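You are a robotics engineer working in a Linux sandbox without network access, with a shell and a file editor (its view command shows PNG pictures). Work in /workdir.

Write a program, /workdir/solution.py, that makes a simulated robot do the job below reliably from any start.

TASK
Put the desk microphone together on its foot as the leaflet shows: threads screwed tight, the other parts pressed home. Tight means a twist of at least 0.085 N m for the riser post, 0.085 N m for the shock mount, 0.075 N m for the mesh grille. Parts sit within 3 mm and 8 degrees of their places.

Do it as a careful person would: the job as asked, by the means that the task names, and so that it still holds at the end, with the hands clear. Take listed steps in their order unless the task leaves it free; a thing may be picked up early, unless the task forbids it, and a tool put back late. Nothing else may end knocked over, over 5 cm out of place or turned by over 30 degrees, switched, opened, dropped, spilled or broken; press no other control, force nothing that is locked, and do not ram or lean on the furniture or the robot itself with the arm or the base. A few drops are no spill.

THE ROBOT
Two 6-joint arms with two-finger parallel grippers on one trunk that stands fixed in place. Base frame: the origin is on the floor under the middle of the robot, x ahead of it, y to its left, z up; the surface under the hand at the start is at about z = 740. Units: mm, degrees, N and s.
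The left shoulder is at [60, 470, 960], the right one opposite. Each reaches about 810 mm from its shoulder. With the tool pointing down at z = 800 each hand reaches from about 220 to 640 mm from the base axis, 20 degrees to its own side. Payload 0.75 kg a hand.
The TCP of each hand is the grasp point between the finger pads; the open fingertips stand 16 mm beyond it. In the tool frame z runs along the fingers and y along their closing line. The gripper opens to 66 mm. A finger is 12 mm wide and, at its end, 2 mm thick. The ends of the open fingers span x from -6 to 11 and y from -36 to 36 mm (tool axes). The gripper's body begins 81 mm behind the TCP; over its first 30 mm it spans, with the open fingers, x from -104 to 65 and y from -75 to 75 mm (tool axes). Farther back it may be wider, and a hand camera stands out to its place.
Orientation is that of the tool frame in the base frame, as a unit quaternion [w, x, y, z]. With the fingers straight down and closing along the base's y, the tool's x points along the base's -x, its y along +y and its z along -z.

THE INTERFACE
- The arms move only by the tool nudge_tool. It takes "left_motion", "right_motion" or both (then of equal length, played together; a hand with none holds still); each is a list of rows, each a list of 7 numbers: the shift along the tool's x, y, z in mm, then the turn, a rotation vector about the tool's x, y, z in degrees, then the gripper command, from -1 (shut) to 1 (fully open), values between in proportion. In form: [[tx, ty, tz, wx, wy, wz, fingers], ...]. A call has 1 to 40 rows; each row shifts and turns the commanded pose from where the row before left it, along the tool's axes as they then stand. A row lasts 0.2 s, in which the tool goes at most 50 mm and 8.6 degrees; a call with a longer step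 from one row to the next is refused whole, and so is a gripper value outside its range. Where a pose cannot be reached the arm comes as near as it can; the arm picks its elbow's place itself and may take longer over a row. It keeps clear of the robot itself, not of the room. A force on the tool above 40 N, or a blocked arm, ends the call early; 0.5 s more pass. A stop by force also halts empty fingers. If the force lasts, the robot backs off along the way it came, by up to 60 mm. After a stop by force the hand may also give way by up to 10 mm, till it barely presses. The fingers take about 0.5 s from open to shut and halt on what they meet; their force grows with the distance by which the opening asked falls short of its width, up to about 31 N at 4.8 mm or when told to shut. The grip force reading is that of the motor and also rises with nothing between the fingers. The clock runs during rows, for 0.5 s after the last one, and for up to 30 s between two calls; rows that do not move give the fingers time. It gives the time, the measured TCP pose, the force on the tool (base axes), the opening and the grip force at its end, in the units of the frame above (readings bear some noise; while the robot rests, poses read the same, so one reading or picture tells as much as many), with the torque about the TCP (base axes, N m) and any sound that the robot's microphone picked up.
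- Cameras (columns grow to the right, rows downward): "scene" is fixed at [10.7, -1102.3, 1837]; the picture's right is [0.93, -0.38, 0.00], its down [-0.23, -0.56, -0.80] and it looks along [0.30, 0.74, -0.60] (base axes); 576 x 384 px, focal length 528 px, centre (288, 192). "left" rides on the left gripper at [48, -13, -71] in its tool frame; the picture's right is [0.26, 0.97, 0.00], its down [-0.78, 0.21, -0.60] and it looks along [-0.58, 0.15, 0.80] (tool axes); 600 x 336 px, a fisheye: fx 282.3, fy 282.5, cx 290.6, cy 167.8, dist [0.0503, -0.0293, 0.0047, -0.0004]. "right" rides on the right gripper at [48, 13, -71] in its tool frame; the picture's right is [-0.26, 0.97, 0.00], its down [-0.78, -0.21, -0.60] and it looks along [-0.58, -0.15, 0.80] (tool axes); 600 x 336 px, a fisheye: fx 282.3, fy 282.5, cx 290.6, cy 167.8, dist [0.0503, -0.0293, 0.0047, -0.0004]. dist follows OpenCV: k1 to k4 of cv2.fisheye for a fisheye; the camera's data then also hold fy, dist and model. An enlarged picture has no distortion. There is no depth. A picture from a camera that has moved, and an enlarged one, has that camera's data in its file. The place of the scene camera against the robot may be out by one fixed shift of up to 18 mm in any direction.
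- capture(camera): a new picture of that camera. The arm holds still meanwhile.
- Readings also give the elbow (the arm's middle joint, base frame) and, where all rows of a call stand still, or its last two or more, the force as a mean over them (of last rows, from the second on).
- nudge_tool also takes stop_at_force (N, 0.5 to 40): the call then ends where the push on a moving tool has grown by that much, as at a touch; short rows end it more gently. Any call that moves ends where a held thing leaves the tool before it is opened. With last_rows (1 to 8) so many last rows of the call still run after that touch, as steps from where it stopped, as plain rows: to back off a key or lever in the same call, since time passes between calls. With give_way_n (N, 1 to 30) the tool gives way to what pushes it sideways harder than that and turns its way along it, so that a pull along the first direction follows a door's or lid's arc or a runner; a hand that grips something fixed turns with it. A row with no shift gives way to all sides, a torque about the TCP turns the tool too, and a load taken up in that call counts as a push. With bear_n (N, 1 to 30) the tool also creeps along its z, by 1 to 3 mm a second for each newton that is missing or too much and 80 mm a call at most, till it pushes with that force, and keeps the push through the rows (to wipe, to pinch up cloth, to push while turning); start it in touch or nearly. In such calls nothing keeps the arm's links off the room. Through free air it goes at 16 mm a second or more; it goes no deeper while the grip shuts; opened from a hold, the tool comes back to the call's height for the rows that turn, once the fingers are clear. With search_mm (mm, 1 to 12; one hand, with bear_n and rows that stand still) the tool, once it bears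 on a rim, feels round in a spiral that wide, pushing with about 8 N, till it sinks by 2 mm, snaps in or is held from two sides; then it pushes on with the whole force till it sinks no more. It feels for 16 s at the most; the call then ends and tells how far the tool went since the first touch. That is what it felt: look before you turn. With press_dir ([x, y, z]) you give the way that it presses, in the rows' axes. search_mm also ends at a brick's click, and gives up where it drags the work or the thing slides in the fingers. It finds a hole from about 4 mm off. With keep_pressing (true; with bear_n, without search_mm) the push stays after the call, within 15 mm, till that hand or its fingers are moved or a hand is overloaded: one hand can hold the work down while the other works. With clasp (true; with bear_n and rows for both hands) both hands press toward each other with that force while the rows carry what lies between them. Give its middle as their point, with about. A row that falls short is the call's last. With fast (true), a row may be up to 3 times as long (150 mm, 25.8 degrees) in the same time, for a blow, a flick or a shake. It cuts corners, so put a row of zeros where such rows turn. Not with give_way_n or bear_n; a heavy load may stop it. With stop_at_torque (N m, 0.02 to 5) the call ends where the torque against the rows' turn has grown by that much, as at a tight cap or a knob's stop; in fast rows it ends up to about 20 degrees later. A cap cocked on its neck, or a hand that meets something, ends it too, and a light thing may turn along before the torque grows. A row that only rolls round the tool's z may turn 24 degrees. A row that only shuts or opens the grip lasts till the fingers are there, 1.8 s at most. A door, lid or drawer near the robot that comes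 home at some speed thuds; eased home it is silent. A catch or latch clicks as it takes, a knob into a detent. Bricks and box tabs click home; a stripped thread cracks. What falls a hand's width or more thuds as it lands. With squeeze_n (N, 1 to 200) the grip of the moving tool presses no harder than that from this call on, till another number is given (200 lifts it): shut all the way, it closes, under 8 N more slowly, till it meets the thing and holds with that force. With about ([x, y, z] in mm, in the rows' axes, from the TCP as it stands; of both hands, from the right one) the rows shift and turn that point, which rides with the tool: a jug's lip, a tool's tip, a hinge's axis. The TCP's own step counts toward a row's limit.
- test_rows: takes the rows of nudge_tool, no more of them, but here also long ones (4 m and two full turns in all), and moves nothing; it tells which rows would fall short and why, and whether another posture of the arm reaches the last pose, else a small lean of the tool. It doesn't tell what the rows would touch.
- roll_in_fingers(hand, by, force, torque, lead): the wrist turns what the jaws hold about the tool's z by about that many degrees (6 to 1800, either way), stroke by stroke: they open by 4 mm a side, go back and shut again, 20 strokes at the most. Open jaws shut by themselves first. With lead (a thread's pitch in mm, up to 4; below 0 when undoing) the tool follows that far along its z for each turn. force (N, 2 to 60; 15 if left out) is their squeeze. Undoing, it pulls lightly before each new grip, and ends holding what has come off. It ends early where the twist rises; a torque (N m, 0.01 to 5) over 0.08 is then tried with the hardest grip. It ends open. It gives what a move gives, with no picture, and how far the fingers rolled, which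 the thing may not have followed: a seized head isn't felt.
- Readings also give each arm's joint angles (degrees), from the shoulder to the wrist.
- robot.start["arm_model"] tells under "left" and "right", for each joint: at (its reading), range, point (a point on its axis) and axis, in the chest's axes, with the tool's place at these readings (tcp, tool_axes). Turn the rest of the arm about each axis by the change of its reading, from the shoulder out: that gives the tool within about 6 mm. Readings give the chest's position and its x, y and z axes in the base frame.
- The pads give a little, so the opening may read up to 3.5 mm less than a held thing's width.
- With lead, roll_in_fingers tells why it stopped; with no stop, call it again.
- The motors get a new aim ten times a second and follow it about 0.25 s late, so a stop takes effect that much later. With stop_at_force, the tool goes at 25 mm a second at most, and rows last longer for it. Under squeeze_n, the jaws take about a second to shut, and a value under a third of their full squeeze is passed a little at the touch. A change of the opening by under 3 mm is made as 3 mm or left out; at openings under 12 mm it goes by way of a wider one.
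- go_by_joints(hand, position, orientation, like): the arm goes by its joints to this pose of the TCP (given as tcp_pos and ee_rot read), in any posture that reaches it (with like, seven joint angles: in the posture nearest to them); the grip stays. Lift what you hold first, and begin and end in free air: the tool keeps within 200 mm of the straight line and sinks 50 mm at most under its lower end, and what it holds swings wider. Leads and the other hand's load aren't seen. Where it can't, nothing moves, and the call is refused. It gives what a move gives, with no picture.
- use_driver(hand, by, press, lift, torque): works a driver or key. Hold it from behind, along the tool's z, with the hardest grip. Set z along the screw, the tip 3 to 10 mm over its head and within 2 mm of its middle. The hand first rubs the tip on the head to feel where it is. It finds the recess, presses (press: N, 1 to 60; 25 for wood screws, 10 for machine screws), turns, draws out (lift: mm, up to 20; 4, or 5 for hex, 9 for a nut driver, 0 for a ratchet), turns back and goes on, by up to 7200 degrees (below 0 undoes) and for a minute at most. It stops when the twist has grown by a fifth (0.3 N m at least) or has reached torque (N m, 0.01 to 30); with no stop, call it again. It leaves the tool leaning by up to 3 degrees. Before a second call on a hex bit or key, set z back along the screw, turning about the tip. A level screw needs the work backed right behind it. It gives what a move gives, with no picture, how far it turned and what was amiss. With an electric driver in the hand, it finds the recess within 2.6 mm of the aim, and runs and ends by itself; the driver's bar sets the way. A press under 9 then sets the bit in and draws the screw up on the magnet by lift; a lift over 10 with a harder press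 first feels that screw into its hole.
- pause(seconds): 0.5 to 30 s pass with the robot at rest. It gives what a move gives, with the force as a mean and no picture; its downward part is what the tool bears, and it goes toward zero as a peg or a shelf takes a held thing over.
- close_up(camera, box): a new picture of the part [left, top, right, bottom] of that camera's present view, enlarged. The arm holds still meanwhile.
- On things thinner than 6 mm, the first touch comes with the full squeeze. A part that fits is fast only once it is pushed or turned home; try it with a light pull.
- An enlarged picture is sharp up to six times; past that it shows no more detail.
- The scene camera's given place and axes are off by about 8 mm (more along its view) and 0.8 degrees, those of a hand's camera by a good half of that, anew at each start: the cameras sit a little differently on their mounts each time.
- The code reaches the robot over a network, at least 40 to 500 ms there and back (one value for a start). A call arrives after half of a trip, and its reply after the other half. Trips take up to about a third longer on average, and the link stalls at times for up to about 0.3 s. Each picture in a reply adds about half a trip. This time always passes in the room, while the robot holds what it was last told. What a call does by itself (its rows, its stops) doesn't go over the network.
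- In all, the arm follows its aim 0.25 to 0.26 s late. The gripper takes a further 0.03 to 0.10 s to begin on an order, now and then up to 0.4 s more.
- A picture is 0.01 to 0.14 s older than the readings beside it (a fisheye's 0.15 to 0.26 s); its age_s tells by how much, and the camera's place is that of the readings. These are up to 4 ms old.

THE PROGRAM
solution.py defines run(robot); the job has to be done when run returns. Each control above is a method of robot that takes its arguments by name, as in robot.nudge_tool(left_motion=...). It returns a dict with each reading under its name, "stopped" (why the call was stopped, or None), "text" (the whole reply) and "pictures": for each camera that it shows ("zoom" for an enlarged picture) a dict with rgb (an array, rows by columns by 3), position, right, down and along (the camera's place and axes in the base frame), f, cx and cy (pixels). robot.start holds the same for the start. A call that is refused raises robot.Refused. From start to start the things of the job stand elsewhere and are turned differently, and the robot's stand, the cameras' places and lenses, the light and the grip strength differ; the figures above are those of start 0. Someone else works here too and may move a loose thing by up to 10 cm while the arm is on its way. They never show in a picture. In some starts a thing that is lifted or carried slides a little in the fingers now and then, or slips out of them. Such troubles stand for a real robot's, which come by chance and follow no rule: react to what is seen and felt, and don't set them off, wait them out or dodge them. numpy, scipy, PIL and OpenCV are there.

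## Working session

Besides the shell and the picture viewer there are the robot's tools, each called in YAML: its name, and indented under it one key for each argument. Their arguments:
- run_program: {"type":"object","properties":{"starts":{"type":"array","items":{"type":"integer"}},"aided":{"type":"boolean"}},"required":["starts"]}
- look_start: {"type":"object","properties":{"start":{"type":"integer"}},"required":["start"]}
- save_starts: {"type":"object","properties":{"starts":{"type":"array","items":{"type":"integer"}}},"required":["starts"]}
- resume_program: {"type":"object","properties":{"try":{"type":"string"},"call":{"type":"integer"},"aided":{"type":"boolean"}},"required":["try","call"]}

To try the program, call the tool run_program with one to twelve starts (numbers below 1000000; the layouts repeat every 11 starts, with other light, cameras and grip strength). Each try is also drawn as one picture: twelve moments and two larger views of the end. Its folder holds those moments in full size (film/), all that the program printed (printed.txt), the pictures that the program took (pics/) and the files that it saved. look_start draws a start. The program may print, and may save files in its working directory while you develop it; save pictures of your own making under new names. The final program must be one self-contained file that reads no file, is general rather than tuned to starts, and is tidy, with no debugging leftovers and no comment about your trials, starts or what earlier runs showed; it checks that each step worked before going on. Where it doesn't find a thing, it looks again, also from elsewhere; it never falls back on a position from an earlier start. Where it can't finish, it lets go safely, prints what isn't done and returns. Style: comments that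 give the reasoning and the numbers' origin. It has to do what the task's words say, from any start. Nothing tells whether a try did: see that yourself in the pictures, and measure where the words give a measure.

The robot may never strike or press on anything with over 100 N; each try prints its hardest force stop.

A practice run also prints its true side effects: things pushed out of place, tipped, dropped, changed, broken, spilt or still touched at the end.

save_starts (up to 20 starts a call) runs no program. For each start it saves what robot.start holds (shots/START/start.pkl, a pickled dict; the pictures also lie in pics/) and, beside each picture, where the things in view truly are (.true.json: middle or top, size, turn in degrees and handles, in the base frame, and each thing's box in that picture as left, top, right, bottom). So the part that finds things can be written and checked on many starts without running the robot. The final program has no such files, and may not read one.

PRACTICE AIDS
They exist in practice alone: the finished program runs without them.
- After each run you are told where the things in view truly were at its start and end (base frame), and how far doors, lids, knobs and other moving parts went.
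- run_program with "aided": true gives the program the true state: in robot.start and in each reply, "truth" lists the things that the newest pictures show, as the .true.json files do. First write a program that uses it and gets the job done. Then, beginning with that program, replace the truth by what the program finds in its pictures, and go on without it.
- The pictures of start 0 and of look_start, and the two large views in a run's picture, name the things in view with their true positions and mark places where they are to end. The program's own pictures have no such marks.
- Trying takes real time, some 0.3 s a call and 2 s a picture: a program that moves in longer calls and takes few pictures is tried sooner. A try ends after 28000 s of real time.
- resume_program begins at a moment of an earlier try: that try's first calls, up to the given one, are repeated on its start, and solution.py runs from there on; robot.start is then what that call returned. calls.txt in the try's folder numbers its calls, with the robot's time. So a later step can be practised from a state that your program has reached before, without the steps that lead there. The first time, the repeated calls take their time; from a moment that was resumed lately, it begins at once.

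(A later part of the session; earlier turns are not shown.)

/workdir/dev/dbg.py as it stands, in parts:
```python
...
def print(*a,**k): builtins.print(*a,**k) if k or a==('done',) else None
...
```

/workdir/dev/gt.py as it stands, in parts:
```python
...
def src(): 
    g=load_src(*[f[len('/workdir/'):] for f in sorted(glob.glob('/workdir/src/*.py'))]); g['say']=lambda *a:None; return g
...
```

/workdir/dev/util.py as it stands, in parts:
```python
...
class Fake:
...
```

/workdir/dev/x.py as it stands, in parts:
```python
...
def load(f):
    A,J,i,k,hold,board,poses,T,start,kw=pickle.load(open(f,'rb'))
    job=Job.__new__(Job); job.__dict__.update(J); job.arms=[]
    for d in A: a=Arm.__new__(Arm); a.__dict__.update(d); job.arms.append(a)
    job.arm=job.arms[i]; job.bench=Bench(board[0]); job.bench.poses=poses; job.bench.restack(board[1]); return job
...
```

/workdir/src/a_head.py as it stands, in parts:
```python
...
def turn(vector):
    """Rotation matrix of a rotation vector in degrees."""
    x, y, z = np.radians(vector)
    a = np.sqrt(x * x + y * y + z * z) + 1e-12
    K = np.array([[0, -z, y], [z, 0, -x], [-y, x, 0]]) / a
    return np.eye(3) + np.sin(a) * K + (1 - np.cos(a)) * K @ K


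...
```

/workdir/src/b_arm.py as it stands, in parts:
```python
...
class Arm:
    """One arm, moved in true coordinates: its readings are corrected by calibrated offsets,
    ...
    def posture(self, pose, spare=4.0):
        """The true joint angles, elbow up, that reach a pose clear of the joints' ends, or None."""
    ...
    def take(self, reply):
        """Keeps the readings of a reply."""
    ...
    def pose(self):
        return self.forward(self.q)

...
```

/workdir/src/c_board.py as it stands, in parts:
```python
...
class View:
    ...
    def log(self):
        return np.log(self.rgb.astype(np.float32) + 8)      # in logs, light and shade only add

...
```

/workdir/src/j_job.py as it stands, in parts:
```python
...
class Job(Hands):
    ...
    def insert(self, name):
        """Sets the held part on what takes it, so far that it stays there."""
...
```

```bash
cd /workdir; cat src/c_board.py | sed -n 1,110p; cat src/e_fit.py; cat dev/dbg.py dev/log.py dev/full.py dev/lab.py dev/t6.py dev/x.py dev/ed.py
```

```text
# ---------------------------------------------------------------------------------------------
# Pictures, the board, and the calibration of the arms on its grid
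# ---------------------------------------------------------------------------------------------

# The project board as measured in pictures: 250 x 500 mm, 8 mm thick, with a 20 mm grid drawn
# from its middle. Its own frame lies in the middle of its top, with y along the long side.
BOARD_HALF = np.array([125.0, 250.0])
BOARD_Z = TABLE_Z + 8
CELL = 20.0


def camera_pose(picture):
    u, _, v = np.linalg.svd(np.stack([picture["right"], picture["down"], picture["along"]], 1))
    return np.array(picture["position"], float), u @ v


class View:
    """A picture without distortion and the pose of its camera."""

    def __init__(self, picture, pose, arm=None):
        self.rgb, self.f, self.pose, self.arm = picture["rgb"], picture["f"], pose, arm
        self.centre = np.array([picture["cx"], picture["cy"]]) - 0.5
        self.size = np.array(self.rgb.shape[1::-1])
        self.distance = (pose[0][2] - BOARD_Z) / max(-pose[1][2, 2], 0.6)      # to what it shows, roughly
        self.plain, self.blur = self.rgb, (None, None)      # for finding edges
        self.hidden = np.zeros(self.rgb.shape[:2], np.uint8)      # behind the hand's own fingers
        if arm:
            self.reading = arm.reading
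            for finger in fingers(arm.width, grown=1.2):
                for piece in np.concatenate([finger[:, :-1], finger[:, 1:]]).swapaxes(0, 1):      # slice by slice
                    self.fill(self.hidden, piece, arm.mount)

    @property
    def log(self):
        return np.log(self.rgb.astype(np.float32) + 8)      # in logs, light and shade only add

    def clues(self):
        return Clues(self)

    def project(self, points, pose=None):
        p, R = pose or self.pose
        local = (points - p) @ R
        return local[..., :2] / np.maximum(local[..., 2:], 1e-3) * self.f + self.centre

    def fill(self, mask, points, pose=None):
        """Marks the pixels of the convex thing that some points span."""
        p, R = pose or self.pose
        points = points[(points - p) @ R[:, 2] > 8]      # in front of the lens
        if len(points):
            cv2.fillConvexPoly(mask, cv2.convexHull(np.clip(self.project(points, pose), -2e4, 2e4).astype(np.int32)), 1)

    def cover(self, lumps, pose):
        """The pixels that some lumps of a shape take up."""
        mask = np.zeros_like(self.hidden)
        for points in lumps:
            self.fill(mask, points @ pose[1].T + pose[0])
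        return mask

    def rays(self, pixels):
        """Directions of pixels in the camera's axes."""
        return np.concatenate([(pixels - self.centre) / self.f, np.ones(pixels.shape[:-1] + (1,))], -1)

    def shows(self, pixels, border=2):
        return np.all((pixels >= border) & (pixels <= self.size - 1 - border), -1)

    def free(self, pixels):
        return self.shows(pixels, 4) & (self.sample(self.hidden, pixels) == 0)

    def blurred(self, step):
        """The picture in logs, fit to be read at steps of so many pixels."""
        level = int(np.round(np.log2(step)))
        if level != self.blur[0]:
            self.blur = level, cv2.GaussianBlur(np.log(self.plain.astype(np.float32) + 8), (0, 0), 0.7 * 2 ** level)
        return self.blur[1]

    def merge_holes(self):
        """Merges a mesh's holes, 2 mm apart, into one dark area, or they would give edges everywhere."""
        size = int(1.3 * self.f / self.distance) * 2 + 1
        self.plain = cv2.morphologyEx(cv2.GaussianBlur(self.rgb, (3, 3), 0), cv2.MORPH_OPEN,
                                      cv2.getStructuringElement(cv2.MORPH_ELLIPSE, (size, size)))

    def sample(self, image, pixels):
        """Nearest values of an image; pixels outside take the border's."""
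        u, v = np.moveaxis(np.clip(pixels + 0.5, 0, self.size - 1).astype(int), -1, 0)
        return image[v, u]


def outline_votes(view, camera, places):
    """For each place of the board's middle (camera in the board's axes), along how much of its
    outline the picture turns from the greyish board to the yellower wood."""
    smooth = cv2.GaussianBlur(view.log, (0, 0), 1.2)
    yellow = np.where(smooth.mean(-1) > np.log(55), smooth[..., 0] - smooth[..., 2], np.nan)
    points, outward = [], []
    for axis, side in itertools.product((0, 1), (-1, 1)):
        for along in np.arange(4 - BOARD_HALF[1 - axis], BOARD_HALF[1 - axis], 8):
            outward.append(side * np.eye(3)[axis])
            points.append(outward[-1] * BOARD_HALF[axis] + along * np.eye(3)[1 - axis])
    inside, outside = (view.project(places[:, None] + points + by * np.array(outward), camera) for by in (-4, 4))
    step = view.sample(yellow, outside) - view.sample(yellow, inside)
    return ((step > 0.1) & (step < 0.7) & view.shows(inside) & view.shows(outside)).sum(1)


def find_board(view):
    """The board's pose in a picture of the scene camera, as good as that camera's: some 3 cm."""
    places = np.array([[x, y, BOARD_Z] for x in range(380, 760, 4) for y in range(-300, 300, 8)])
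    best = 0, None
    for yaw in range(-12, 13, 3):
        R = about_z(yaw)
        votes = outline_votes(view, compose(inverse((np.zeros(3), R)), view.pose), places @ R)
def find_edges(view, pixels, across, reach, scale):
    """Edges in the picture across the expected lines: their offsets in pixels, and how clear they
    are from 0 to 1. Reach is in mm, scale in pixels per mm."""
    step = max(0.8, reach * scale / 12)
    offsets = step * np.arange(-14, 15)
    along = across[:, ::-1] * [1, -1]
    spread = max(1.5, 0.6 * scale) * np.linspace(-1.5, 1.5, 4)      # evens out grain and the mesh's holes
    places = pixels[:, None, None] + offsets[:, None, None] * across[:, None, None] + spread[:, None] * along[:, None, None]
    colours = cv2.remap(view.blurred(step), places.reshape(len(pixels), -1, 2).astype(np.float32), None,
                        cv2.INTER_LINEAR, borderMode=cv2.BORDER_REPLICATE).reshape(places.shape[:-1] + (3,)).mean(2)
    change = colours[:, 2:] - colours[:, :-2]
    # Shadows change only the brightness, so a change of hue counts three times as much.
    grey = change.mean(-1, keepdims=True)
    strength = np.sqrt(grey[..., 0] ** 2 + 9 * ((change - grey) ** 2).mean(-1))
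    before, here, after = strength[:, :-2], strength[:, 1:-1], strength[:, 2:]
    exact = offsets[2:-2] + step * np.clip((before - after) / (2 * (before + after - 2 * here) - 1e-9), -0.5, 0.5)
    return exact, (here >= before) * (here > after) * here ** 2 / (here ** 2 + 0.12 ** 2)


def match_lines(shape, pose, view, reach):
    """Pairs the shape's lines with edges in a view. Returns the points, the direction in which each
    is measured, its miss in mm, and how well an edge supports it."""
    eye = view.pose[0]
    points, along = shape.outline((eye - pose[0]) @ pose[1])
    points, along = points @ pose[1].T + pose[0], along @ pose[1].T
    pixels = view.project(points)
    free = view.free(pixels)
    points, along, pixels = points[free], along[free], pixels[free]
    if len(points) < 8:
        return np.zeros((0, 3)), np.zeros((0, 3)), np.zeros(0), np.zeros(0)
    across = unit(view.project(points + along) - pixels)[:, ::-1] * [1, -1]
    way = unit(np.cross(along, points - eye))
    scales = ((view.project(points + way) - pixels) * across).sum(-1)
    scale = np.median(np.abs(scales))
    offsets, clear = find_edges(view, pixels, across, reach, scale)
    weights = clear * np.exp(-0.5 * (offsets / max(0.4 * reach * scale, 0.9)) ** 2)
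    miss = (weights ** 2 * offsets).sum(1) / ((weights ** 2).sum(1) + 1e-9) / scales
    return points, way, miss, weights.max(1)


def fit_pose(shape, pose, views, doubt, axes=np.eye(3), reaches=(6, 4, 3, 2, 1.5, 1, 1)):
    """Moves a shape till its lines lie on the edges in the views. Doubt is how far the first pose may
    be out, in mm along and degrees about some axes. Returns the pose and the share of its lines that
    edges support."""
    axes = np.kron(np.eye(2), axes)
    prior = axes / np.square(doubt) @ axes.T
    total = np.zeros(6)
    support = np.zeros(0)
    for reach in reaches:
        middle = pose[0] + pose[1] @ shape.middle
        A, b, support = prior.copy(), -prior @ total, np.zeros(0)
        for view in views:
            points, way, miss, weight = match_lines(shape, pose, view, reach)
            J = np.hstack([way, np.radians(np.cross(points - middle, way))])
            # Errors along a line go together, so a view counts as some 20 measurements. Each is
            # as good as 1/600 of the camera's distance, or as a third of the reach.
            error = np.hypot(norm(middle - view.pose[0]) / 600, reach / 3)
            w = weight * 20 / max(len(points), 60) / error ** 2
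            A, b, support = A + J.T @ (J * w[:, None]), b + J.T @ (w * miss), np.r_[support, weight]
        change = np.linalg.solve(A, b)
        total += change
        R = turn(change[3:]) @ pose[1]
        pose = middle + change[:3] - R @ shape.middle, R
    return pose, support.mean() if len(support) else 0.0


# ---- development only ----
TN={'foot':'stand foot','riser':'riser post','mount':'shock mount','body':'microphone body','capsule':'microphone capsule','grille':'mesh grille','foam':'foam windscreen','filter':'pop filter'}
LOGF=open('dbg.txt','w'); ROBOT=None; MAX_SETBACKS=4
def say(*a): print('%4d %3d'%(len(ROBOT.log)-1,ROBOT.npic),*a,file=LOGF,flush=True)
def truth(job,n):
    t=ROBOT.truth.get(TN[n]); return t and '<%d %d %d y%d t%d>'%(*t['centre'],t['yaw'],t['tilt']) or ''
def status(job,tag,n):
    a=job.arm; r=ROBOT.log[-1][2]; P=compose(a.pose,a.held[1]) if a.held else job.bench.poses[n]
    ex=[l[:110] for l in r['text'].split('\n') if l and not l.startswith(('left','right','chest','time','truth','stops so far')) and 'of its own' not in l][:3]
    say(tag,P[0]-job.bench.seat(n)[0],'F',a.force,'Tz %.2f'%a.torque,'w',a.width,truth(job,n),truth(job,'foot'),*ex)
def save_state(job,tag,**kw):
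    A=[{k:v for k,v in a.__dict__.items() if k!='robot'} for a in job.arms]
    J={k:v for k,v in job.__dict__.items() if k not in('robot','arms','arm','bench','filter_arm','hold')}
    pickle.dump((A,J,job.arms.index(job.arm),0,job.hold and tuple(job.hold),(job.bench.board,job.bench.stack),job.bench.poses,ROBOT.truth,dict(ROBOT.start),kw),open('state_%d_%s.pkl'%(len(ROBOT.log)-1+BASE,tag),'wb')); say('STATE',tag,len(ROBOT.log)-1+BASE)
BASE=0
import builtins
def print(*a,**k): builtins.print(*a,**k) if k or a==('done',) else None
def load_state(robot,f):
    global BASE
    BASE=int(f.split('state_')[1].split('_')[0])
    A,J,i,k,hold,board,poses,T,start,kw=pickle.load(open(f,'rb')); robot.start=start; robot.truth={**T,**robot.truth}
    job=Job.__new__(Job); job.__dict__.update(J); job.robot=robot; job.arms=[]
    for d in A: a=Arm.__new__(Arm); a.__dict__.update(d); a.robot=robot; job.arms.append(a)
    job.arm=job.arms[i]; job.hold=hold and Hold(*hold); job.bench=Bench(board[0]); job.bench.poses=poses
    job.bench.restack(board[1]); return job,kw
def harness(robot,f):
    global ROBOT
    ROBOT=Log(robot); t0=time.time(); c0=time.process_time()
    try: f(ROBOT)
    except Exception: traceback.print_exc(file=LOGF); builtins.print(traceback.format_exc()[-70:])
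    finally: say('END robot %.0f s, real %.0f s, cpu %.0f s'%(ROBOT.t,time.time()-t0,time.process_time()-c0)); ROBOT.save()


# ---- development harness (not part of the final program) ----
import pickle, time, traceback
np.set_printoptions(suppress=True, linewidth=200, precision=2)
class Log:
    def __init__(s,robot):
        s.r=robot; s.start=robot.start; s.Refused=robot.Refused; s.log=[('start',{},s.strip(robot.start))]; s.notes=[]; s.npic=0; s.truth={}; s.keep(robot.start)
    def keep(s,r):
        for t in r.get('truth') or []: s.truth[t['name']]=t
        s.t=r.get('time_s',getattr(s,'t',0))
    def strip(s,r):
        o={k:v for k,v in r.items() if k!='pictures'}
        o['pictures']={c:{k:v for k,v in p.items() if k!='rgb'} for c,p in r.get('pictures',{}).items()}
        return o
    def __getattr__(s,n):
        f=getattr(s.r,n)
        def g(**kw):
            r=f(**kw); s.log.append((n,kw,s.strip(r))); s.keep(r)
            if n=='close_up': r['pictures']['zoom']['n']=s.npic; s.npic+=1
            return r
        return g
    def save(s): pickle.dump(s.log,open('log.pkl','wb')); pickle.dump(VIEWS,open('views.pkl','wb'))
VIEWS=[]
_vi=View.__init__
def _view_init(self,picture,pose,arm=None):
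    _vi(self,picture,pose,arm); self.n=picture.get('n')
    VIEWS.append(dict(n=self.n,pose=pose,side=arm and arm.side,reading=arm and arm.reading,opening=arm and arm.width,cal=arm and (arm.offset.copy(),arm.shift.copy(),arm.mount)))
View.__init__=_view_init
def main(robot):
    job=Job(robot); job.set_up(); job.assemble(); print('done')
def run(robot): harness(robot,main)
# study views of run logs with truth
import sys,re; sys.path.insert(0,'/workdir/dev')
from gt import *
G=src(); globals().update({k:v for k,v in G.items() if not k.startswith('__')})
np.set_printoptions(suppress=True, linewidth=200, precision=2)
_c={}
def V(d):
    if d not in _c: _c.clear(); _c[d]=views(G,d)
    return _c[d]
def events(d,pat):
    for l in open(d+'/dbg.txt'):
        m=re.match(r'\s*(\d+)\s+(\d+)\s+(.*)',l)
        if m and re.match(pat,m[3]): yield int(m[1]),int(m[2]),m[3]
def nums(t): return [float(x) for x in re.findall(r'-?\d+\.?\d*(?:e-?\d+)?',t)]
def vec(t): return [np.array(nums(x)) for x in re.findall(r'\[([^\]]*)\]',t)]
def tru(t): return [np.array(nums(x)) for x in re.findall(r'<([^>]*)>',t)]
def case(o):
    W=V(o['d'])[o['n']-o['k']:o['n']]; b=Bench(o['board']); b.shapes['foot']=stack_of([n for n in o['fitted'] if SHAPES[n].round])
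    c=o['T'][:3]+o['off']
    for v in W: v.arm.tone=o['tones'][v.arm.side]; v.distance=norm(c-v.pose[0])
    if o['name']=='grille':
        for v in W: v.merge_holes()
    return b,W,c
def cases(*names): return [o for o in pickle.load(open('/workdir/dev/set.pkl','rb')) if o['name'] in names]
import sys; sys.path.insert(0,'/workdir/dev')
from gt import *
G=src(); globals().update({k:v for k,v in G.items() if not k.startswith('__')})
d,side,i0,i1=sys.argv[1],sys.argv[2],int(sys.argv[3]),int(sys.argv[4])
r=Fake(d); a=Arm(r,side); aim=None
for i,(n,kw,rep) in enumerate(r.L[:i1+1]):
    if n=='go_by_joints' and kw['hand']==side:
        w,x,y,z=kw['orientation']; aim=(np.array(kw['position']),Rotation.from_quat([x,y,z,w]).as_matrix())
    elif n=='nudge_tool' and side+'_motion' in kw and aim is not None:
        for row in kw[side+'_motion']: aim=(aim[0]+aim[1]@row[:3],aim[1]@turn(row[3:6]))
    else: continue
    if i>=i0:
        a.take(rep); print(i,n[:5],'aim-q',a.posture(aim,0)-a.q,'dp',aim[0]-a.pose[0],'F',rep[side+'_force'],rep.get(side+'_mean force'),rep[side+'_finger_force'],rep.get('heard'))
exec(open('/workdir/dev/lab.py').read())
def load(f):
    A,J,i,k,hold,board,poses,T,start,kw=pickle.load(open(f,'rb'))
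    job=Job.__new__(Job); job.__dict__.update(J); job.arms=[]
    for d in A: a=Arm.__new__(Arm); a.__dict__.update(d); job.arms.append(a)
    job.arm=job.arms[i]; job.bench=Bench(board[0]); job.bench.poses=poses; job.bench.restack(board[1]); return job
if __name__=='__main__':
  for s in (13,16,14):
    d=f'runs/024_start{s}'; j=load(sorted(glob.glob(d+'/state*begin_filter.pkl'))[0]); b=j.bench; print(s,b.poses['foot'][0],bearing(b.poses['foot'][1][:,1]))
    for c,n,t in list(events(d,'study filter'))[:4]:
        p,z=vec(t)[:2]; b.poses['filter']=p,frame(z,UP); print(' at',p,z)
        arm=j.arms[1]; hold=HOLDS['filter'][0]
        for slant in (54,58,62,66):
          for flip in (0,1):
            o=[]
            for side in (90,):
                pose=compose(b.poses['filter'],hold_pose(hold.point,slant,side,flip,12)); q=arm.posture(pose,spare=8)
                if q is None: continue
                held=compose(inverse(pose),b.poses['filter']); Q=[arm.posture(compose(P,inverse(held)),spare=8) for _,P in j.seats('filter')]
                print('    ',slant,flip,q.round(),'room %.1f'%b.room(arm,q,hold.opening),[q is not None and round(b.room(arm,q,30,but=['filter']),1) for q in Q],any(placings(b,arm,'filter',held,hold,j.seats('filter'))))
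def sub(f,a,b):
    f='/workdir/'+f; s=open(f).read(); assert s.count(a)==1,(f,a,s.count(a)); open(f,'w').write(s.replace(a,b))
def between(f,a,b,new):
    f='/workdir/'+f; s=open(f).read(); i=s.index(a); j=s.index(b,i) if b else len(s); open(f,'w').write(s[:i]+new+s[j:])
```

```bash
cd /workdir; cat src/d_shapes.py; cat runs/025_start22/dbg.txt | cut -c1-260 | tail -60
```

```text
# ---------------------------------------------------------------------------------------------
# Shapes. Each tells how far points are from it, its surface, and its lines as an eye sees them.
# ---------------------------------------------------------------------------------------------

def spaced(a, b, step):
    """Points spread evenly between a and b, off the ends."""
    n = max(1, int(round(norm(np.subtract(b, a)) / step)))
    return a + np.subtract(b, a) * (np.arange(n)[:, None] + 0.5) / n


def around(r, h, angles):
    return np.stack(np.broadcast_arrays(r * np.cos(angles), r * np.sin(angles), h), -1)


def whole_turn(r, step):
    return np.linspace(0, 2 * np.pi, max(6, int(2 * np.pi * r / step)), endpoint=False)


class Lathe:
    """A turned shape. Its profile runs from the bottom out and up to the top; a corner is
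    (radius, height, whether it shows as a line, the material from there to the next)."""
    FINE, RIM = 0.25, 12.0           # mm: cell size and margin of the table of distances

    def __init__(self, *profile, place=(np.zeros(3), np.eye(3))):
        self.place = place
        self.corners = np.array([corner[:2] for corner in profile], float)
        self.sharp = [corner[2] for corner in profile]
        self.materials = [corner[3] for corner in profile]
        self.low = np.array([-self.corners[:, 0].max(), self.corners[:, 1].min()]) - self.RIM
        self.high = self.corners.max(0) + self.RIM
        solid = np.zeros(((self.high - self.low) / self.FINE + 1).astype(int)[::-1], np.uint8)
        section = np.vstack([self.corners, self.corners[::-1] * [-1, 1]])
        cv2.fillPoly(solid, [np.round((section - self.low) / self.FINE).astype(np.int32)], 1)
        self.table = self.FINE * (ndimage.distance_transform_edt(1 - solid) - ndimage.distance_transform_edt(solid))

    def moved(self, by):
        other = copy.copy(self)
        other.place = shifted(self.place, by)
        return other

    def sides(self):
        for a, b, material in zip(self.corners, self.corners[1:], self.materials):
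            yield a, b, unit([b[1] - a[1], a[0] - b[0]]), material

    def distance(self, points):
        x, y, h = np.moveaxis((points - self.place[0]) @ self.place[1], -1, 0)
        r = np.hypot(x, y)
        near_r, near_h = np.minimum(r, self.high[0]), np.clip(h, self.low[1], self.high[1])
        return (self.table[((near_h - self.low[1]) / self.FINE).astype(int), ((near_r - self.low[0]) / self.FINE).astype(int)]
                + np.hypot(r - near_r, h - near_h))

    def surface(self, step):
        for a, b, normal, material in self.sides():
            for r, h in spaced(a, b, step):
                angles = whole_turn(r, step)
                yield (around(r, h, angles) @ self.place[1].T + self.place[0],
                       around(*normal, angles) @ self.place[1].T, material)

    def outline(self, eye, step):
        eye = (eye - self.place[0]) @ self.place[1]
        found = []
        sides = list(self.sides())
        for before, after, sharp in zip(sides, sides[1:], self.sharp[1:]):
            # A blunt corner shows only where one of its sides faces the eye and the other does not.
            r, h = after[0]
            angles = whole_turn(r, min(step, r / 2))
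            points = around(r, h, angles)
            faces = [(around(*side[2], angles) * (eye - points)).sum(-1) > 0 for side in (before, after)]
            shows = (faces[0] | faces[1]) if sharp else (faces[0] != faces[1]) & (before[2] @ (after[1] - after[0]) < 0)
            found.append((points[shows], around(1, 0, angles[shows] + np.pi / 2)))
        for a, b, (outward, upward), _ in sides:
            # A side's limbs lie where the line of sight grazes it.
            cosine = (a[0] * outward + upward * (a[1] - eye[2])) / (outward * norm(eye[:2]) + 1e-9)
            if outward > 0.2 and abs(cosine) < 1:
                for angle in np.arctan2(eye[1], eye[0]) + np.arccos(cosine) * np.array([-1, 1]):
                    points = around(*spaced(a, b, step).T, angle)
                    found.append((points, np.tile(around(*unit(b - a), angle), (len(points), 1))))
        points, along = (np.vstack(column) @ self.place[1].T for column in zip(*found))
        return points + self.place[0], along


class Box:
    """A box between two corners. Blunt edges show only in its outline."""

    def __init__(self, low, high, material, sharp=True):
        self.middle, self.half = np.add(low, high) / 2, np.subtract(high, low) / 2
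        self.material, self.sharp = material, sharp

    def moved(self, by):
        return Box(self.middle + by - self.half, self.middle + by + self.half, self.material, self.sharp)

    def distance(self, points):
        beyond = np.abs(points - self.middle) - self.half
        return norm(np.maximum(beyond, 0)) + np.minimum(beyond.max(-1), 0)

    def surface(self, step):
        for axis, side in itertools.product(range(3), (-1, 1)):
            spans = [[side * half] if k == axis else spaced([-half], [half], step)[:, 0] for k, half in enumerate(self.half)]
            points = self.middle + np.array(list(itertools.product(*spans)))
            yield points, np.tile(side * np.eye(3)[axis], (len(points), 1)), self.material

    def outline(self, eye, step):
        found = [(np.zeros((0, 3)),) * 2]
        for axis, i, j in itertools.product(range(3), (-1, 1), (-1, 1)):
            faces = (np.roll([0, i, j], axis) * (eye - self.middle) > self.half).sum()
            if faces == 1 or faces == 2 and self.sharp:
                points = spaced(*(self.middle + self.half * np.roll([end, i, j], axis) for end in (-1, 1)), step / 2)
                found.append((points, np.tile(np.eye(3)[axis], (len(points), 1))))
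        return tuple(np.vstack(column) for column in zip(*found))


class Shape:
    """Pieces joined into one rigid thing. Its frame lies in the middle of its lower end, z up."""

    def __init__(self, *pieces, step=3.0):
        self.pieces, self.step = pieces, step
        patches = [patch for piece in pieces for patch in piece.surface(step)]
        self.points, self.normals = (np.vstack([patch[k] for patch in patches]) for k in (0, 1))
        self.materials = np.concatenate([[list(TONES).index(patch[2])] * len(patch[0]) for patch in patches])
        self.lumps = [np.vstack([patch[0] for patch in piece.surface(step)]) for piece in pieces]      # nearly convex
        self.hull = self.points[::len(self.points) // 200]      # enough points to tell what it touches
        self.middle = self.points.mean(0) * UP
        self.radius = norm(self.points - self.middle).max()
        self.height = self.points[:, 2].max()
        self.round = all(isinstance(piece, Lathe) for piece in pieces)
        self.known_aspects = {}

    def distance(self, points):
        return np.min([piece.distance(points) for piece in self.pieces], 0)

    def seen(self, points, eye):
        """Which points the shape itself does not hide."""
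        march = np.geomspace(1.2, 2 * self.radius, 36)[:, None, None]
        return self.distance(points + march * unit(eye - points)).min(0) > -0.5

    def outline(self, eye):
        points, along = (np.vstack(column) for column in zip(*(piece.outline(eye, self.step) for piece in self.pieces)))
        seen = self.seen(points, eye)
        return points[seen], along[seen]

    def aspect(self, down, side, count=36):
        """A few of the lines and faces that show from afar in a direction, about the shape's middle:
        points on the lines, points a bit farther along them, points on the faces, their materials."""
        if (down, side) not in self.known_aspects:
            eye = self.middle + about_z(side) @ about_y(down) @ (280 * UP)
            lines, along = self.outline(eye)
            facing = (unit(eye - self.points) * self.normals).sum(1)
            facing = np.where(facing > 0.3, facing * self.seen(self.points, eye), 0).cumsum()
            faces = np.searchsorted(facing, spaced([0], facing[-1:], facing[-1] / count)[:, 0])
            few = np.linspace(0, len(lines) - 1, count).astype(int)
            points = np.vstack([lines[few], lines[few] + along[few], self.points[faces]]) - self.middle
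            self.known_aspects[down, side] = points, self.materials[faces]
        return self.known_aspects[down, side]

    def aspects(self, axes, sights):
        """The aspects of many poses at once, in steps of 10 degrees. A round shape is first turned to face the eye."""
        x, y, z = np.einsum("nij,ni->jn", axes, sights)
        down, side = np.arccos(np.clip(z, -1, 1)), np.arctan2(y, x)
        if self.round:
            axes, side = axes @ Rotation.from_rotvec(side[:, None] * UP).as_matrix(), 0 * side
        cells, which = np.unique(np.degrees(down) // 10 * 12 + np.round(np.degrees(side) / 30) % 12, return_inverse=True)
        points, materials = zip(*(self.aspect(cell // 12 * 10 + 5, cell % 12 * 30) for cell in cells))
        return axes, np.array(points)[which], np.array(materials)[which]
 610 133 TROUBLE the right arm was stopped: stopped in row 3 (right hand): the held thing left the tool; the commanded pose is now the measured one
 618 135 study foot 1.07 0.53 [303.34   6.05 739.96] [ 0. -0.  1.] -65 <301 4 756 y24 t0>
 618 135 STATE begin_foam 618
 623 137 study foam 0.99 0.51 [ 475.26 -173.46  748.32] [-0. -0.  1.] 95 <473 -176 778 y177 t0>
 623 137 take foam right [ 35.88  44.53  75.16   0.01  60.29 -39.07] 0.1 [ 0.  0. 32.]
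 625 138   confirm foam 0.58 [-0.06  0.07  0.2 ] [-0.  0.  1.]
 628 138   at [ 0.94 -0.96 -0.87] [0.7 1.9 4. ]
 629 138 TROUBLE the right arm was stopped: stopped in row 3 (right hand): the held thing left the tool; the commanded pose is now the measured one
 637 140 study foot 1.06 0.63 [303.34   5.7  740.23] [-0.  0.  1.] -66 <301 4 756 y24 t0>
 637 140 STATE begin_foam 637
 642 142 study foam 1.02 0.52 [ 474.03 -171.88  747.64] [0. 0. 1.] 76 <471 -175 778 y178 t0>
 642 142 take foam right [35.83 44.92 74.42  0.   60.99 10.21] 0.1 [ 0.  0. 32.]
 644 143   confirm foam 0.58 [-0.15 -0.06  0.44] [0. 0. 1.]
 651 143   at [-1.09 -2.09 -1.55] [1.3 0.8 3. ]
 652 143 TROUBLE the right arm was stopped: stopped in row 3 (right hand): the held thing left the tool; the commanded pose is now the measured one
 660 145 study foot 1.08 0.56 [303.25   5.81 740.36] [0. 0. 1.] -67 <301 4 756 y24 t0>
 660 145 STATE begin_foam 660
 665 147 study foam 0.97 0.51 [ 473.25 -169.91  748.48] [-0.  0.  1.] 93 <470 -173 778 y178 t0>
 665 147 take foam right [36.27 44.84 74.51 -0.26 60.79 -6.38] 0.1 [ 0.  0. 32.]
 667 148   confirm foam 0.58 [ 0.32 -0.05 -0.07] [-0.  0.  1.]
 671 148   at [-0.71  0.17 -0.96] [1.1 0.7 2.8]
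 672 148 TROUBLE the right arm was stopped: stopped in row 3 (right hand): the held thing left the tool; the commanded pose is now the measured one
 680 150 study foot 1.05 0.59 [303.68   5.6  739.64] [ 0. -0.  1.] -65 <301 4 756 y24 t0>
 680 150 STATE begin_foam 680
 685 152 study foam 1.01 0.5 [ 473.61 -169.78  748.52] [-0.    0.01  1.  ] 95 <471 -173 778 y178 t0>
 685 152 take foam right [36.14 44.81 74.55 -0.37 60.71 21.59] 0.1 [ 0.  0. 32.]
 687 153   confirm foam 0.59 [ 0.31 -0.17  0.12] [-0.  0.  1.]
 690 153   at [ 1.14  0.   -0.51] [0.3 0.2 2.8]
 691 153 TROUBLE the right arm was stopped: stopped in row 3 (right hand): the held thing left the tool; the commanded pose is now the measured one
Traceback (most recent call last):
  File "solution.py", line 2105, in harness
    try: f(ROBOT)
         ~^^^^^^^
  File "solution.py", line 2111, in main
    job=Job(robot); job.set_up(); job.assemble(); print('done')
                                  ~~~~~~~~~~~~^^
  File "solution.py", line 2034, in assemble
    self.fit(name)
    ~~~~~~~~^^^^^^
  File "solution.py", line 2015, in fit
    self.fetch(name)
    ~~~~~~~~~~^^^^^^
  File "solution.py", line 1829, in fetch
    return self.take(name, plan)
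           ~~~~~~~~~^^^^^^^^^^^^
  File "solution.py", line 1665, in take
    arm.held = name, self.close_on(name, plan)
                     ~~~~~~~~~~~~~^^^^^^^^^^^^
  File "solution.py", line 1656, in close_on
    self.shut(name)
    ~~~~~~~~~^^^^^^
  File "solution.py", line 1648, in shut
    width = self.arm.grip(self.hold.width - FOAM_SQUASH if name == "foam" else 0, squeeze_n=squeeze)
  File "solution.py", line 373, in grip
    self.send([self.aim] * 3, **options)
    ~~~~~~~~~^^^^^^^^^^^^^^^^^^^^^^^^^^^
  File "solution.py", line 251, in send
    raise Trouble(f"the {self.side} arm was stopped: {reply['stopped'] or 'out of reach'}")
<run_path>.Trouble: the right arm was stopped: stopped in row 3 (right hand): the held thing left the tool; the commanded pose is now the measured one
 691 153 END robot 1602 s, real 2552 s, cpu 203 s
```

```bash
cd /workdir; grep -n -B6 "don't get round" runs/025_start22/dbg.txt | cut -c1-220; python3 dev/t6.py runs/025_start22 left 294 309 | cut -c1-220; grep -B1 "don't get round" runs/025_start*/dbg.txt | cut -c1-200
```

```text
85- 291  66 check mount 0.74 [-0.11  0.14  0.14] 0.2 foot [306.     3.81 739.94] <303 2 817 y62 t0> <303 2 756 y28 t0>
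86- 291  66 STATE begin_body 291
87- 295  68 study body 1.09 0.69 [615.66 262.05 766.26] [ 0.77 -0.63  0.  ] 52 <642 237 767 y-129 t90>
88- 295  68 take body left [ 19.15  60.99  47.4   11.18  53.97 -24.79] 0.4 [ 0.  0. 45.]
89- 297  69   confirm body 0.66 [ 0.26  0.46 -0.81] [ 0.77 -0.63  0.  ]
90- 307  69   at [ 9.77 -6.46  3.99] [-16.7   7.2   8.1]
91: 307  69 TROUBLE the fingers don't get round the body
runs/025_start22/dbg.txt- 307  69   at [ 9.77 -6.46  3.99] [-16.7   7.2   8.1]
runs/025_start22/dbg.txt: 307  69 TROUBLE the fingers don't get round the body
--
runs/025_start23/dbg.txt- 390  86   at [  3.76 -11.19   2.46] [-14.4   7.3   8.8]
runs/025_start23/dbg.txt: 390  86 TROUBLE the fingers don't get round the body
--
runs/025_start24/dbg.txt- 334  74   at [ 2.5  -8.37 -0.94] [-14.5  12.2  11.2]
runs/025_start24/dbg.txt: 334  74 TROUBLE the fingers don't get round the body
--
runs/025_start27/dbg.txt- 311  70   at [ 8.04 -3.54  4.26] [-16.5   8.1   5.2]
runs/025_start27/dbg.txt: 311  70 TROUBLE the fingers don't get round the body
--
runs/025_start32/dbg.txt- 313  70   at [ 5.91 -4.13  3.59] [-16.8   8.7   6.9]
runs/025_start32/dbg.txt: 313  70 TROUBLE the fingers don't get round the bodyTraceback (most recent call last):
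  File "/workdir/dev/t6.py", line 13, in <module>
    a.take(rep); print(i,n[:5],'aim-q',a.posture(aim,0)-a.q,'dp',aim[0]-a.pose[0],'F',rep[side+'_force'],rep.get(side+'_mean force'),rep[side+'_finger_force'],rep.get('heard'))
                                       ~~~~~~~~~~~~~~~~^~~~
TypeError: unsupported operand type(s) for -: 'NoneType' and 'float'
```

```bash
cd /workdir; cat > dev/t6.py <<'E'
import sys; sys.path.insert(0,'/workdir/dev')
from gt import *
G=src(); globals().update({k:v for k,v in G.items() if not k.startswith('__')})
np.set_printoptions(suppress=True, linewidth=200, precision=2)
d,side,i0,i1=sys.argv[1],sys.argv[2],int(sys.argv[3]),int(sys.argv[4])
r=Fake(d); a=Arm(r,side); aim=None
for i,(n,kw,rep) in enumerate(r.L[:i1+1]):
    if n=='go_by_joints' and kw['hand']==side:
        w,x,y,z=kw['orientation']; aim=(np.array(kw['position']),Rotation.from_quat([x,y,z,w]).as_matrix())
    elif n=='nudge_tool' and side+'_motion' in kw and aim is not None:
        for row in kw[side+'_motion']: aim=(aim[0]+aim[1]@row[:3],aim[1]@turn(row[3:6]))
    else: continue
    if i>=i0:
        a.take(rep); qa=a.posture(aim,-100); print(i,n[:5],'q',a.q,'aim',qa if qa is None else qa-a.q,'p',a.pose[0],'dp',aim[0]-a.pose[0],'F',rep[side+'_force'],rep[side+'_finger_force'],rep.get('heard') or '')
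E
python3 dev/t6.py runs/025_start22 left 294 309 | cut -c1-220; python3 dev/t6.py runs/025_start23 left 379 391 | cut -c1-220; grep board runs/025_start2[23]/dbg.txt | cut -c1-300
```

```text
294 nudge q [  0.9   49.15  71.32  56.85  61.29 -71.98] aim None p [616.2  314.6  827.91] dp [-755.56 -306.68  -10.31] F [-5.8, 0.1, 2.8] 0.0 
296 nudge q [ 18.53  49.97  59.52  10.27  53.94 -28.73] aim [  90.98  -10.52   22.22   -6.18   21.89 -132.19] p [627.92 249.29 818.29] dp [-726.2  -184.64  -10.24] F [-12.5, 4.5, 1.1] 0.0 
298 nudge q [ 19.13  55.86  54.62  10.47  53.68 -29.03] aim [  90.6   -14.61   31.13   -7.16   16.08 -132.69] p [634.5  239.8  784.51] dp [-728.03 -165.89   -9.61] F [-14.3, 5.1, 1.6] 0.1 
299 nudge q [ 19.17  56.14  54.59  10.51  53.68 -29.03] aim [  90.5   -14.74   31.47   -7.33   15.51 -132.76] p [633.62 239.48 781.7 ] dp [-726.12 -165.32   -9.51] F [-13.1, 3.9, 3.0] 0.1 
300 nudge q [ 19.24  56.15  54.57  10.51  53.68 -29.05] aim [  90.38  -14.77   31.6    -7.39   15.42 -132.81] p [633.41 238.79 781.7 ] dp [-725.25 -164.48   -9.75] F [-2.9, 1.6, 2.1] 0.0 
301 nudge q [ 19.32  56.24  54.47  10.52  53.65 -29.01] aim [  90.28  -14.89   31.75   -7.4    15.44 -132.89] p [633.38 237.81 781.31] dp [-725.01 -163.4    -9.37] F [-13.1, 5.0, 2.1] 0.1 
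302 nudge q [ 19.13  56.26  54.29  10.62  53.86 -29.37] aim [  90.78  -14.5    31.11   -7.29   15.59 -131.91] p [634.19 239.31 782.01] dp [-729.66 -166.43  -10.13] F [-14.1, 4.5, 1.9] 0.1 
303 nudge q [ 19.24  56.26  54.76  10.6   53.58 -29.41] aim [  90.34  -14.94   31.51   -7.52   15.51 -132.61] p [632.39 238.89 779.5 ] dp [-723.69 -164.31   -7.51] F [-9.3, 3.7, 1.7] 0.1 
304 nudge q [ 19.25  56.26  54.78  10.73  53.55 -29.37] aim [  90.32  -14.91   31.49   -7.67   15.48 -132.68] p [632.31 238.49 779.5 ] dp [-723.49 -164.06   -7.79] F [-3.7, 0.7, 2.3] 0.1 
305 nudge q [ 19.26  56.26  54.81  10.73  53.49 -29.37] aim [  90.34  -14.87   31.39   -7.69   15.6  -132.58] p [632.32 238.39 779.4 ] dp [-723.67 -164.05   -7.7 ] F [-4.3, 1.8, 1.9] 0.0 
306 nudge q [ 19.08  56.31  54.62  10.99  53.68 -29.66] aim [  90.83  -14.52   30.78   -7.74   15.76 -131.7 ] p [633.02 239.4  779.9 ] dp [-728.09 -166.57   -8.26] F [-13.7, 4.3, 2.2] 0.0 
307 nudge q [ 19.62  59.62  50.69   9.61  53.66 -27.38] aim [  90.02  -16.75   37.77   -6.02   11.46 -134.49] p [640.8  234.41 766.41] dp [-731.53 -152.96  -16.29] F [-16.7, 7.2, 8.1] 0.1 
308 go_by q [ 19.62  59.63  50.57   9.71  53.76 -27.51] aim [ 0.01 -1.73 -0.28 -0.01 -0.27  0.12] p [640.98 234.11 766.91] dp [ 7.31 -2.6  21.13] F [-5.4, 2.1, -1.6] 0.1 
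309 nudge q [ 18.85  51.76  57.11   9.83  55.07 -28.29] aim [-0.16 -2.91 -0.35  0.02  0.45  0.04] p [630.53 245.68 812.3 ] dp [ 7.   -0.78 33.06] F [14.5, -5.9, -4.6] 0.1 
379 nudge q [ 10.33  56.98  52.88  39.54  66.71 -82.91] aim None p [621.8 248.9 811.7] dp [-682.63 -387.2    -3.66] F [3.1, -0.5, 2.4] 0.0 
381 nudge q [ 12.61  61.29  49.9   39.69  65.29 -82.26] aim None p [619.09 226.21 783.1 ] dp [-673.53 -339.31   -1.59] F [-12.0, 3.0, 2.6] 0.1 
382 nudge q [ 12.62  61.89  49.93  39.77  64.64 -82.59] aim None p [619.32 226.5  776.7 ] dp [-672.62 -339.97   -0.83] F [-11.5, 2.1, 2.5] 0.1 
383 nudge q [ 12.45  61.99  49.67  39.63  65.51 -82.27] aim None p [617.87 228.1  776.9 ] dp [-671.92 -345.09   -0.19] F [-14.9, 2.5, 1.9] 0.0 
384 nudge q [ 12.64  62.    49.8   39.65  65.47 -82.37] aim None p [616.61 226.41 776.2 ] dp [-667.84 -339.6    -0.06] F [-15.4, 4.2, 3.4] 0.0 
385 nudge q [ 12.66  62.03  49.71  39.63  65.51 -82.41] aim None p [616.7  226.21 776.31] dp [-667.96 -339.53   -0.37] F [-11.9, 3.0, 2.5] 0.0 
386 nudge q [ 12.65  62.06  49.42  39.62  65.7  -82.43] aim None p [617.31 226.   777.51] dp [-668.8  -339.47   -0.57] F [-2.2, 1.1, 2.5] 0.0 
387 nudge q [ 12.55  62.12  49.14  39.65  65.83 -82.39] aim None p [618.42 226.6  778.5 ] dp [-672.72 -343.05   -0.87] F [-2.4, 0.9, 2.1] 0.1 
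388 nudge q [ 12.65  62.28  48.61  39.5   66.01 -82.11] aim None p [619.22 225.5  779.4 ] dp [-671.48 -338.66   -1.18] F [-15.1, 3.3, 1.6] 0.2 
389 nudge q [ 12.51  62.18  49.8   39.51  65.39 -82.35] aim None p [616.8  228.11 773.99] dp [-672.22 -344.17    4.94] F [-0.5, 0.3, 0.8] 0.0 
390 nudge q [ 13.11  64.7   46.08  39.63  64.68 -81.05] aim None p [625.71 220.   767.61] dp [-676.34 -317.72   -7.62] F [-14.4, 7.3, 8.8] 0.0 
391 go_by q [ 13.19  64.74  45.99  39.6   64.67 -80.89] aim [-0.08 -1.76 -0.3   0.39 -0.01 -0.16] p [625.68 219.21 767.71] dp [ 7.15 -1.73 21.31] F [2.5, 0.2, -1.6] 0.2 
runs/025_start22/dbg.txt:  52  16 board [566.52  73.21 748.  ] [(array([-0.57, -0.14,  0.32,  0.79, -0.26,  3.91]), array([0.  , 1.53, 0.31])), (array([-0.37, -0.1 ,  0.13,  2.21, -1.73, -1.54]), array([ 0.  , -1.53,  0.34]))]
runs/025_start23/dbg.txt:  77  24 board [567.69  66.2  748.  ] [(array([ 0.58,  0.1 , -0.19,  0.73, -2.01, -0.06]), array([0.  , 3.76, 0.22])), (array([-2.74, -0.27, -0.36,  7.19,  1.26,  1.26]), array([-0.  , -3.76, -1.45]))]
```

```bash
cd /workdir; python3 - <<'E'
import pickle,numpy as np
np.set_printoptions(suppress=True, linewidth=200, precision=2)
L=pickle.load(open('runs/025_start22/log.pkl','rb'))
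for i in (298,299,305,306,307):
    n,kw,r=L[i]; print(i,n,np.array(kw['left_motion'])); 
print(L[307][2]['text'])
E
cat dev/gt.py
```

```text
298 nudge_tool [[13.34 -3.22  6.42  0.63  1.5  -0.33  0.64]
 [-3.19 -0.06  7.01  0.04 -0.23  0.3   0.64]
 [-3.18 -0.04  6.92  0.04 -0.24  0.3   0.64]
 [-3.19  0.01  6.95  0.03 -0.24  0.3   0.64]
 [-3.2   0.06  6.98  0.03 -0.24  0.3   0.64]
 [ 0.    0.    0.    0.    0.    0.    0.64]]
299 nudge_tool [[ 0.55 -0.9   2.72  0.07  0.14  0.03  0.64]
 [ 0.    0.    0.    0.    0.    0.    0.64]]
305 nudge_tool [[ 0.09  0.17 -0.01  0.03 -0.02 -0.08  0.64]
 [ 0.    0.    0.    0.    0.    0.    0.64]]
306 nudge_tool [[ 15.68  -1.12   8.43   0.52   1.69  -0.74   0.64]
 [-14.03   4.57  -9.45  -0.64  -1.7    0.39   0.64]
 [  0.     0.     0.     0.     0.     0.     0.64]]
307 nudge_tool [[13.25 -6.86  9.04  0.66  1.8  -0.44  0.64]
 [-3.1   0.71  2.85 -0.19 -0.33  0.07  0.64]
 [-3.11  0.7   2.74 -0.2  -0.34  0.07  0.64]
 [-3.11  0.71  2.76 -0.2  -0.34  0.07  0.64]
 [-3.12  0.72  2.77 -0.2  -0.34  0.07  0.64]
 [-3.13  0.73  2.79 -0.2  -0.35  0.07  0.64]
 [ 0.    0.    0.    0.    0.    0.    0.64]]
time_s: 676.5
left_tcp_pos: [640.8, 234.4, 766.4]
left_ee_rot: [0.144, 0.357, 0.921, -0.064]
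left_force: [-16.7, 7.2, 8.1]
left_ft_torque: [0.18, -0.01, 0.16]
left_gripper_width: 53.6
left_finger_force: 0.1
left_joint angles: [19.6, 59.6, 0.0, 50.7, 9.6, 53.7, -27.4]
left_elbow: [331.9, 373.0, 1061.0]
right_tcp_pos: [325.0, -518.8, 1067.5]
right_ee_rot: [0.033, 0.091, 0.995, -0.026]
right_force: [0.8, -0.1, 0.2]
right_ft_torque: [0.01, 0.0, -0.02]
right_gripper_width: 35.6
right_finger_force: 0.1
right_joint angles: [-8.4, -19.5, 0.0, 108.8, -2.7, 86.8, 2.0]
right_elbow: [16.0, -464.1, 1263.1]
left joints allow a turn about the tool's z of: [140.0, -200.0]
chest position: [-0.1, 0.0, 959.9]
chest axes: [[1.0, 0.0, 0.0002], [0.0, 1.0, 0.0], [-0.0002, 0.0, 1.0]]
import sys; sys.path.insert(0,'/workdir/dev')
from util import *
np.set_printoptions(suppress=True,precision=2,linewidth=200)
def src(): 
    g=load_src(*[f[len('/workdir/'):] for f in sorted(glob.glob('/workdir/src/*.py'))]); g['say']=lambda *a:None; return g
TN={'foot':'stand foot','riser':'riser post','mount':'shock mount','body':'microphone body','capsule':'microphone capsule','grille':'mesh grille','foam':'foam windscreen','filter':'pop filter'}
def truths(d):
    L=pickle.load(open(d+'/log.pkl','rb')); T={}
    for n,kw,r in L:
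        for t in r.get('truth') or []: T.setdefault(t['name'],[]).append(t)
    return T
if __name__=='__main__':
    G=src(); globals().update({k:v for k,v in G.items() if not k.startswith('__')}); out={}
    for s in range(11,22):
        d=f'runs/013_start{s}'; V=views(G,d); T=truths(d); board=pickle.load(open(d+'/cal.pkl','rb'))[0]
        off=np.r_[board[0][:2]-T['beige project board'][0]['centre'][:2],0]; out[s]={}; line=''
        for n in TN:
            a,t=T[TN[n]][0],T[TN[n]][-1]; moved=norm(np.subtract(a['centre'],t['centre']))>5; sh=SHAPES[n]; c=np.array(a['centre'])+off
            W=sorted([v for v in V if v.free(v.project(c)) and (c-v.pose[0])@v.pose[1][:,2]>50],key=lambda v:norm(v.pose[0]-c))[:5]
            t=a
            if n=='foot': Rs=[about_z(t['yaw']+180)]
            elif n=='filter': Rs=[about_z(t['yaw'])@turn([90,0,0])]
            elif t['tilt']<20: Rs=[np.eye(3)]
            else: Rs=[about_z(t['yaw']+k)@turn([t['tilt'],0,0]) for k in (0,90,180,270)]
            P,sup=max((fit_pose(sh,(c-R@sh.middle,R),W) for R in Rs),key=lambda r:r[1])
            out[s][n]=P,sup,moved; line+=f" {n}:{sup:.2f}{'M' if moved else ''}({norm(P[0]+P[1]@sh.middle-c):.0f},{len(W)})"
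        print(s,line,flush=True)
    pickle.dump(out,open('/workdir/dev/gt.pkl','wb'))
```

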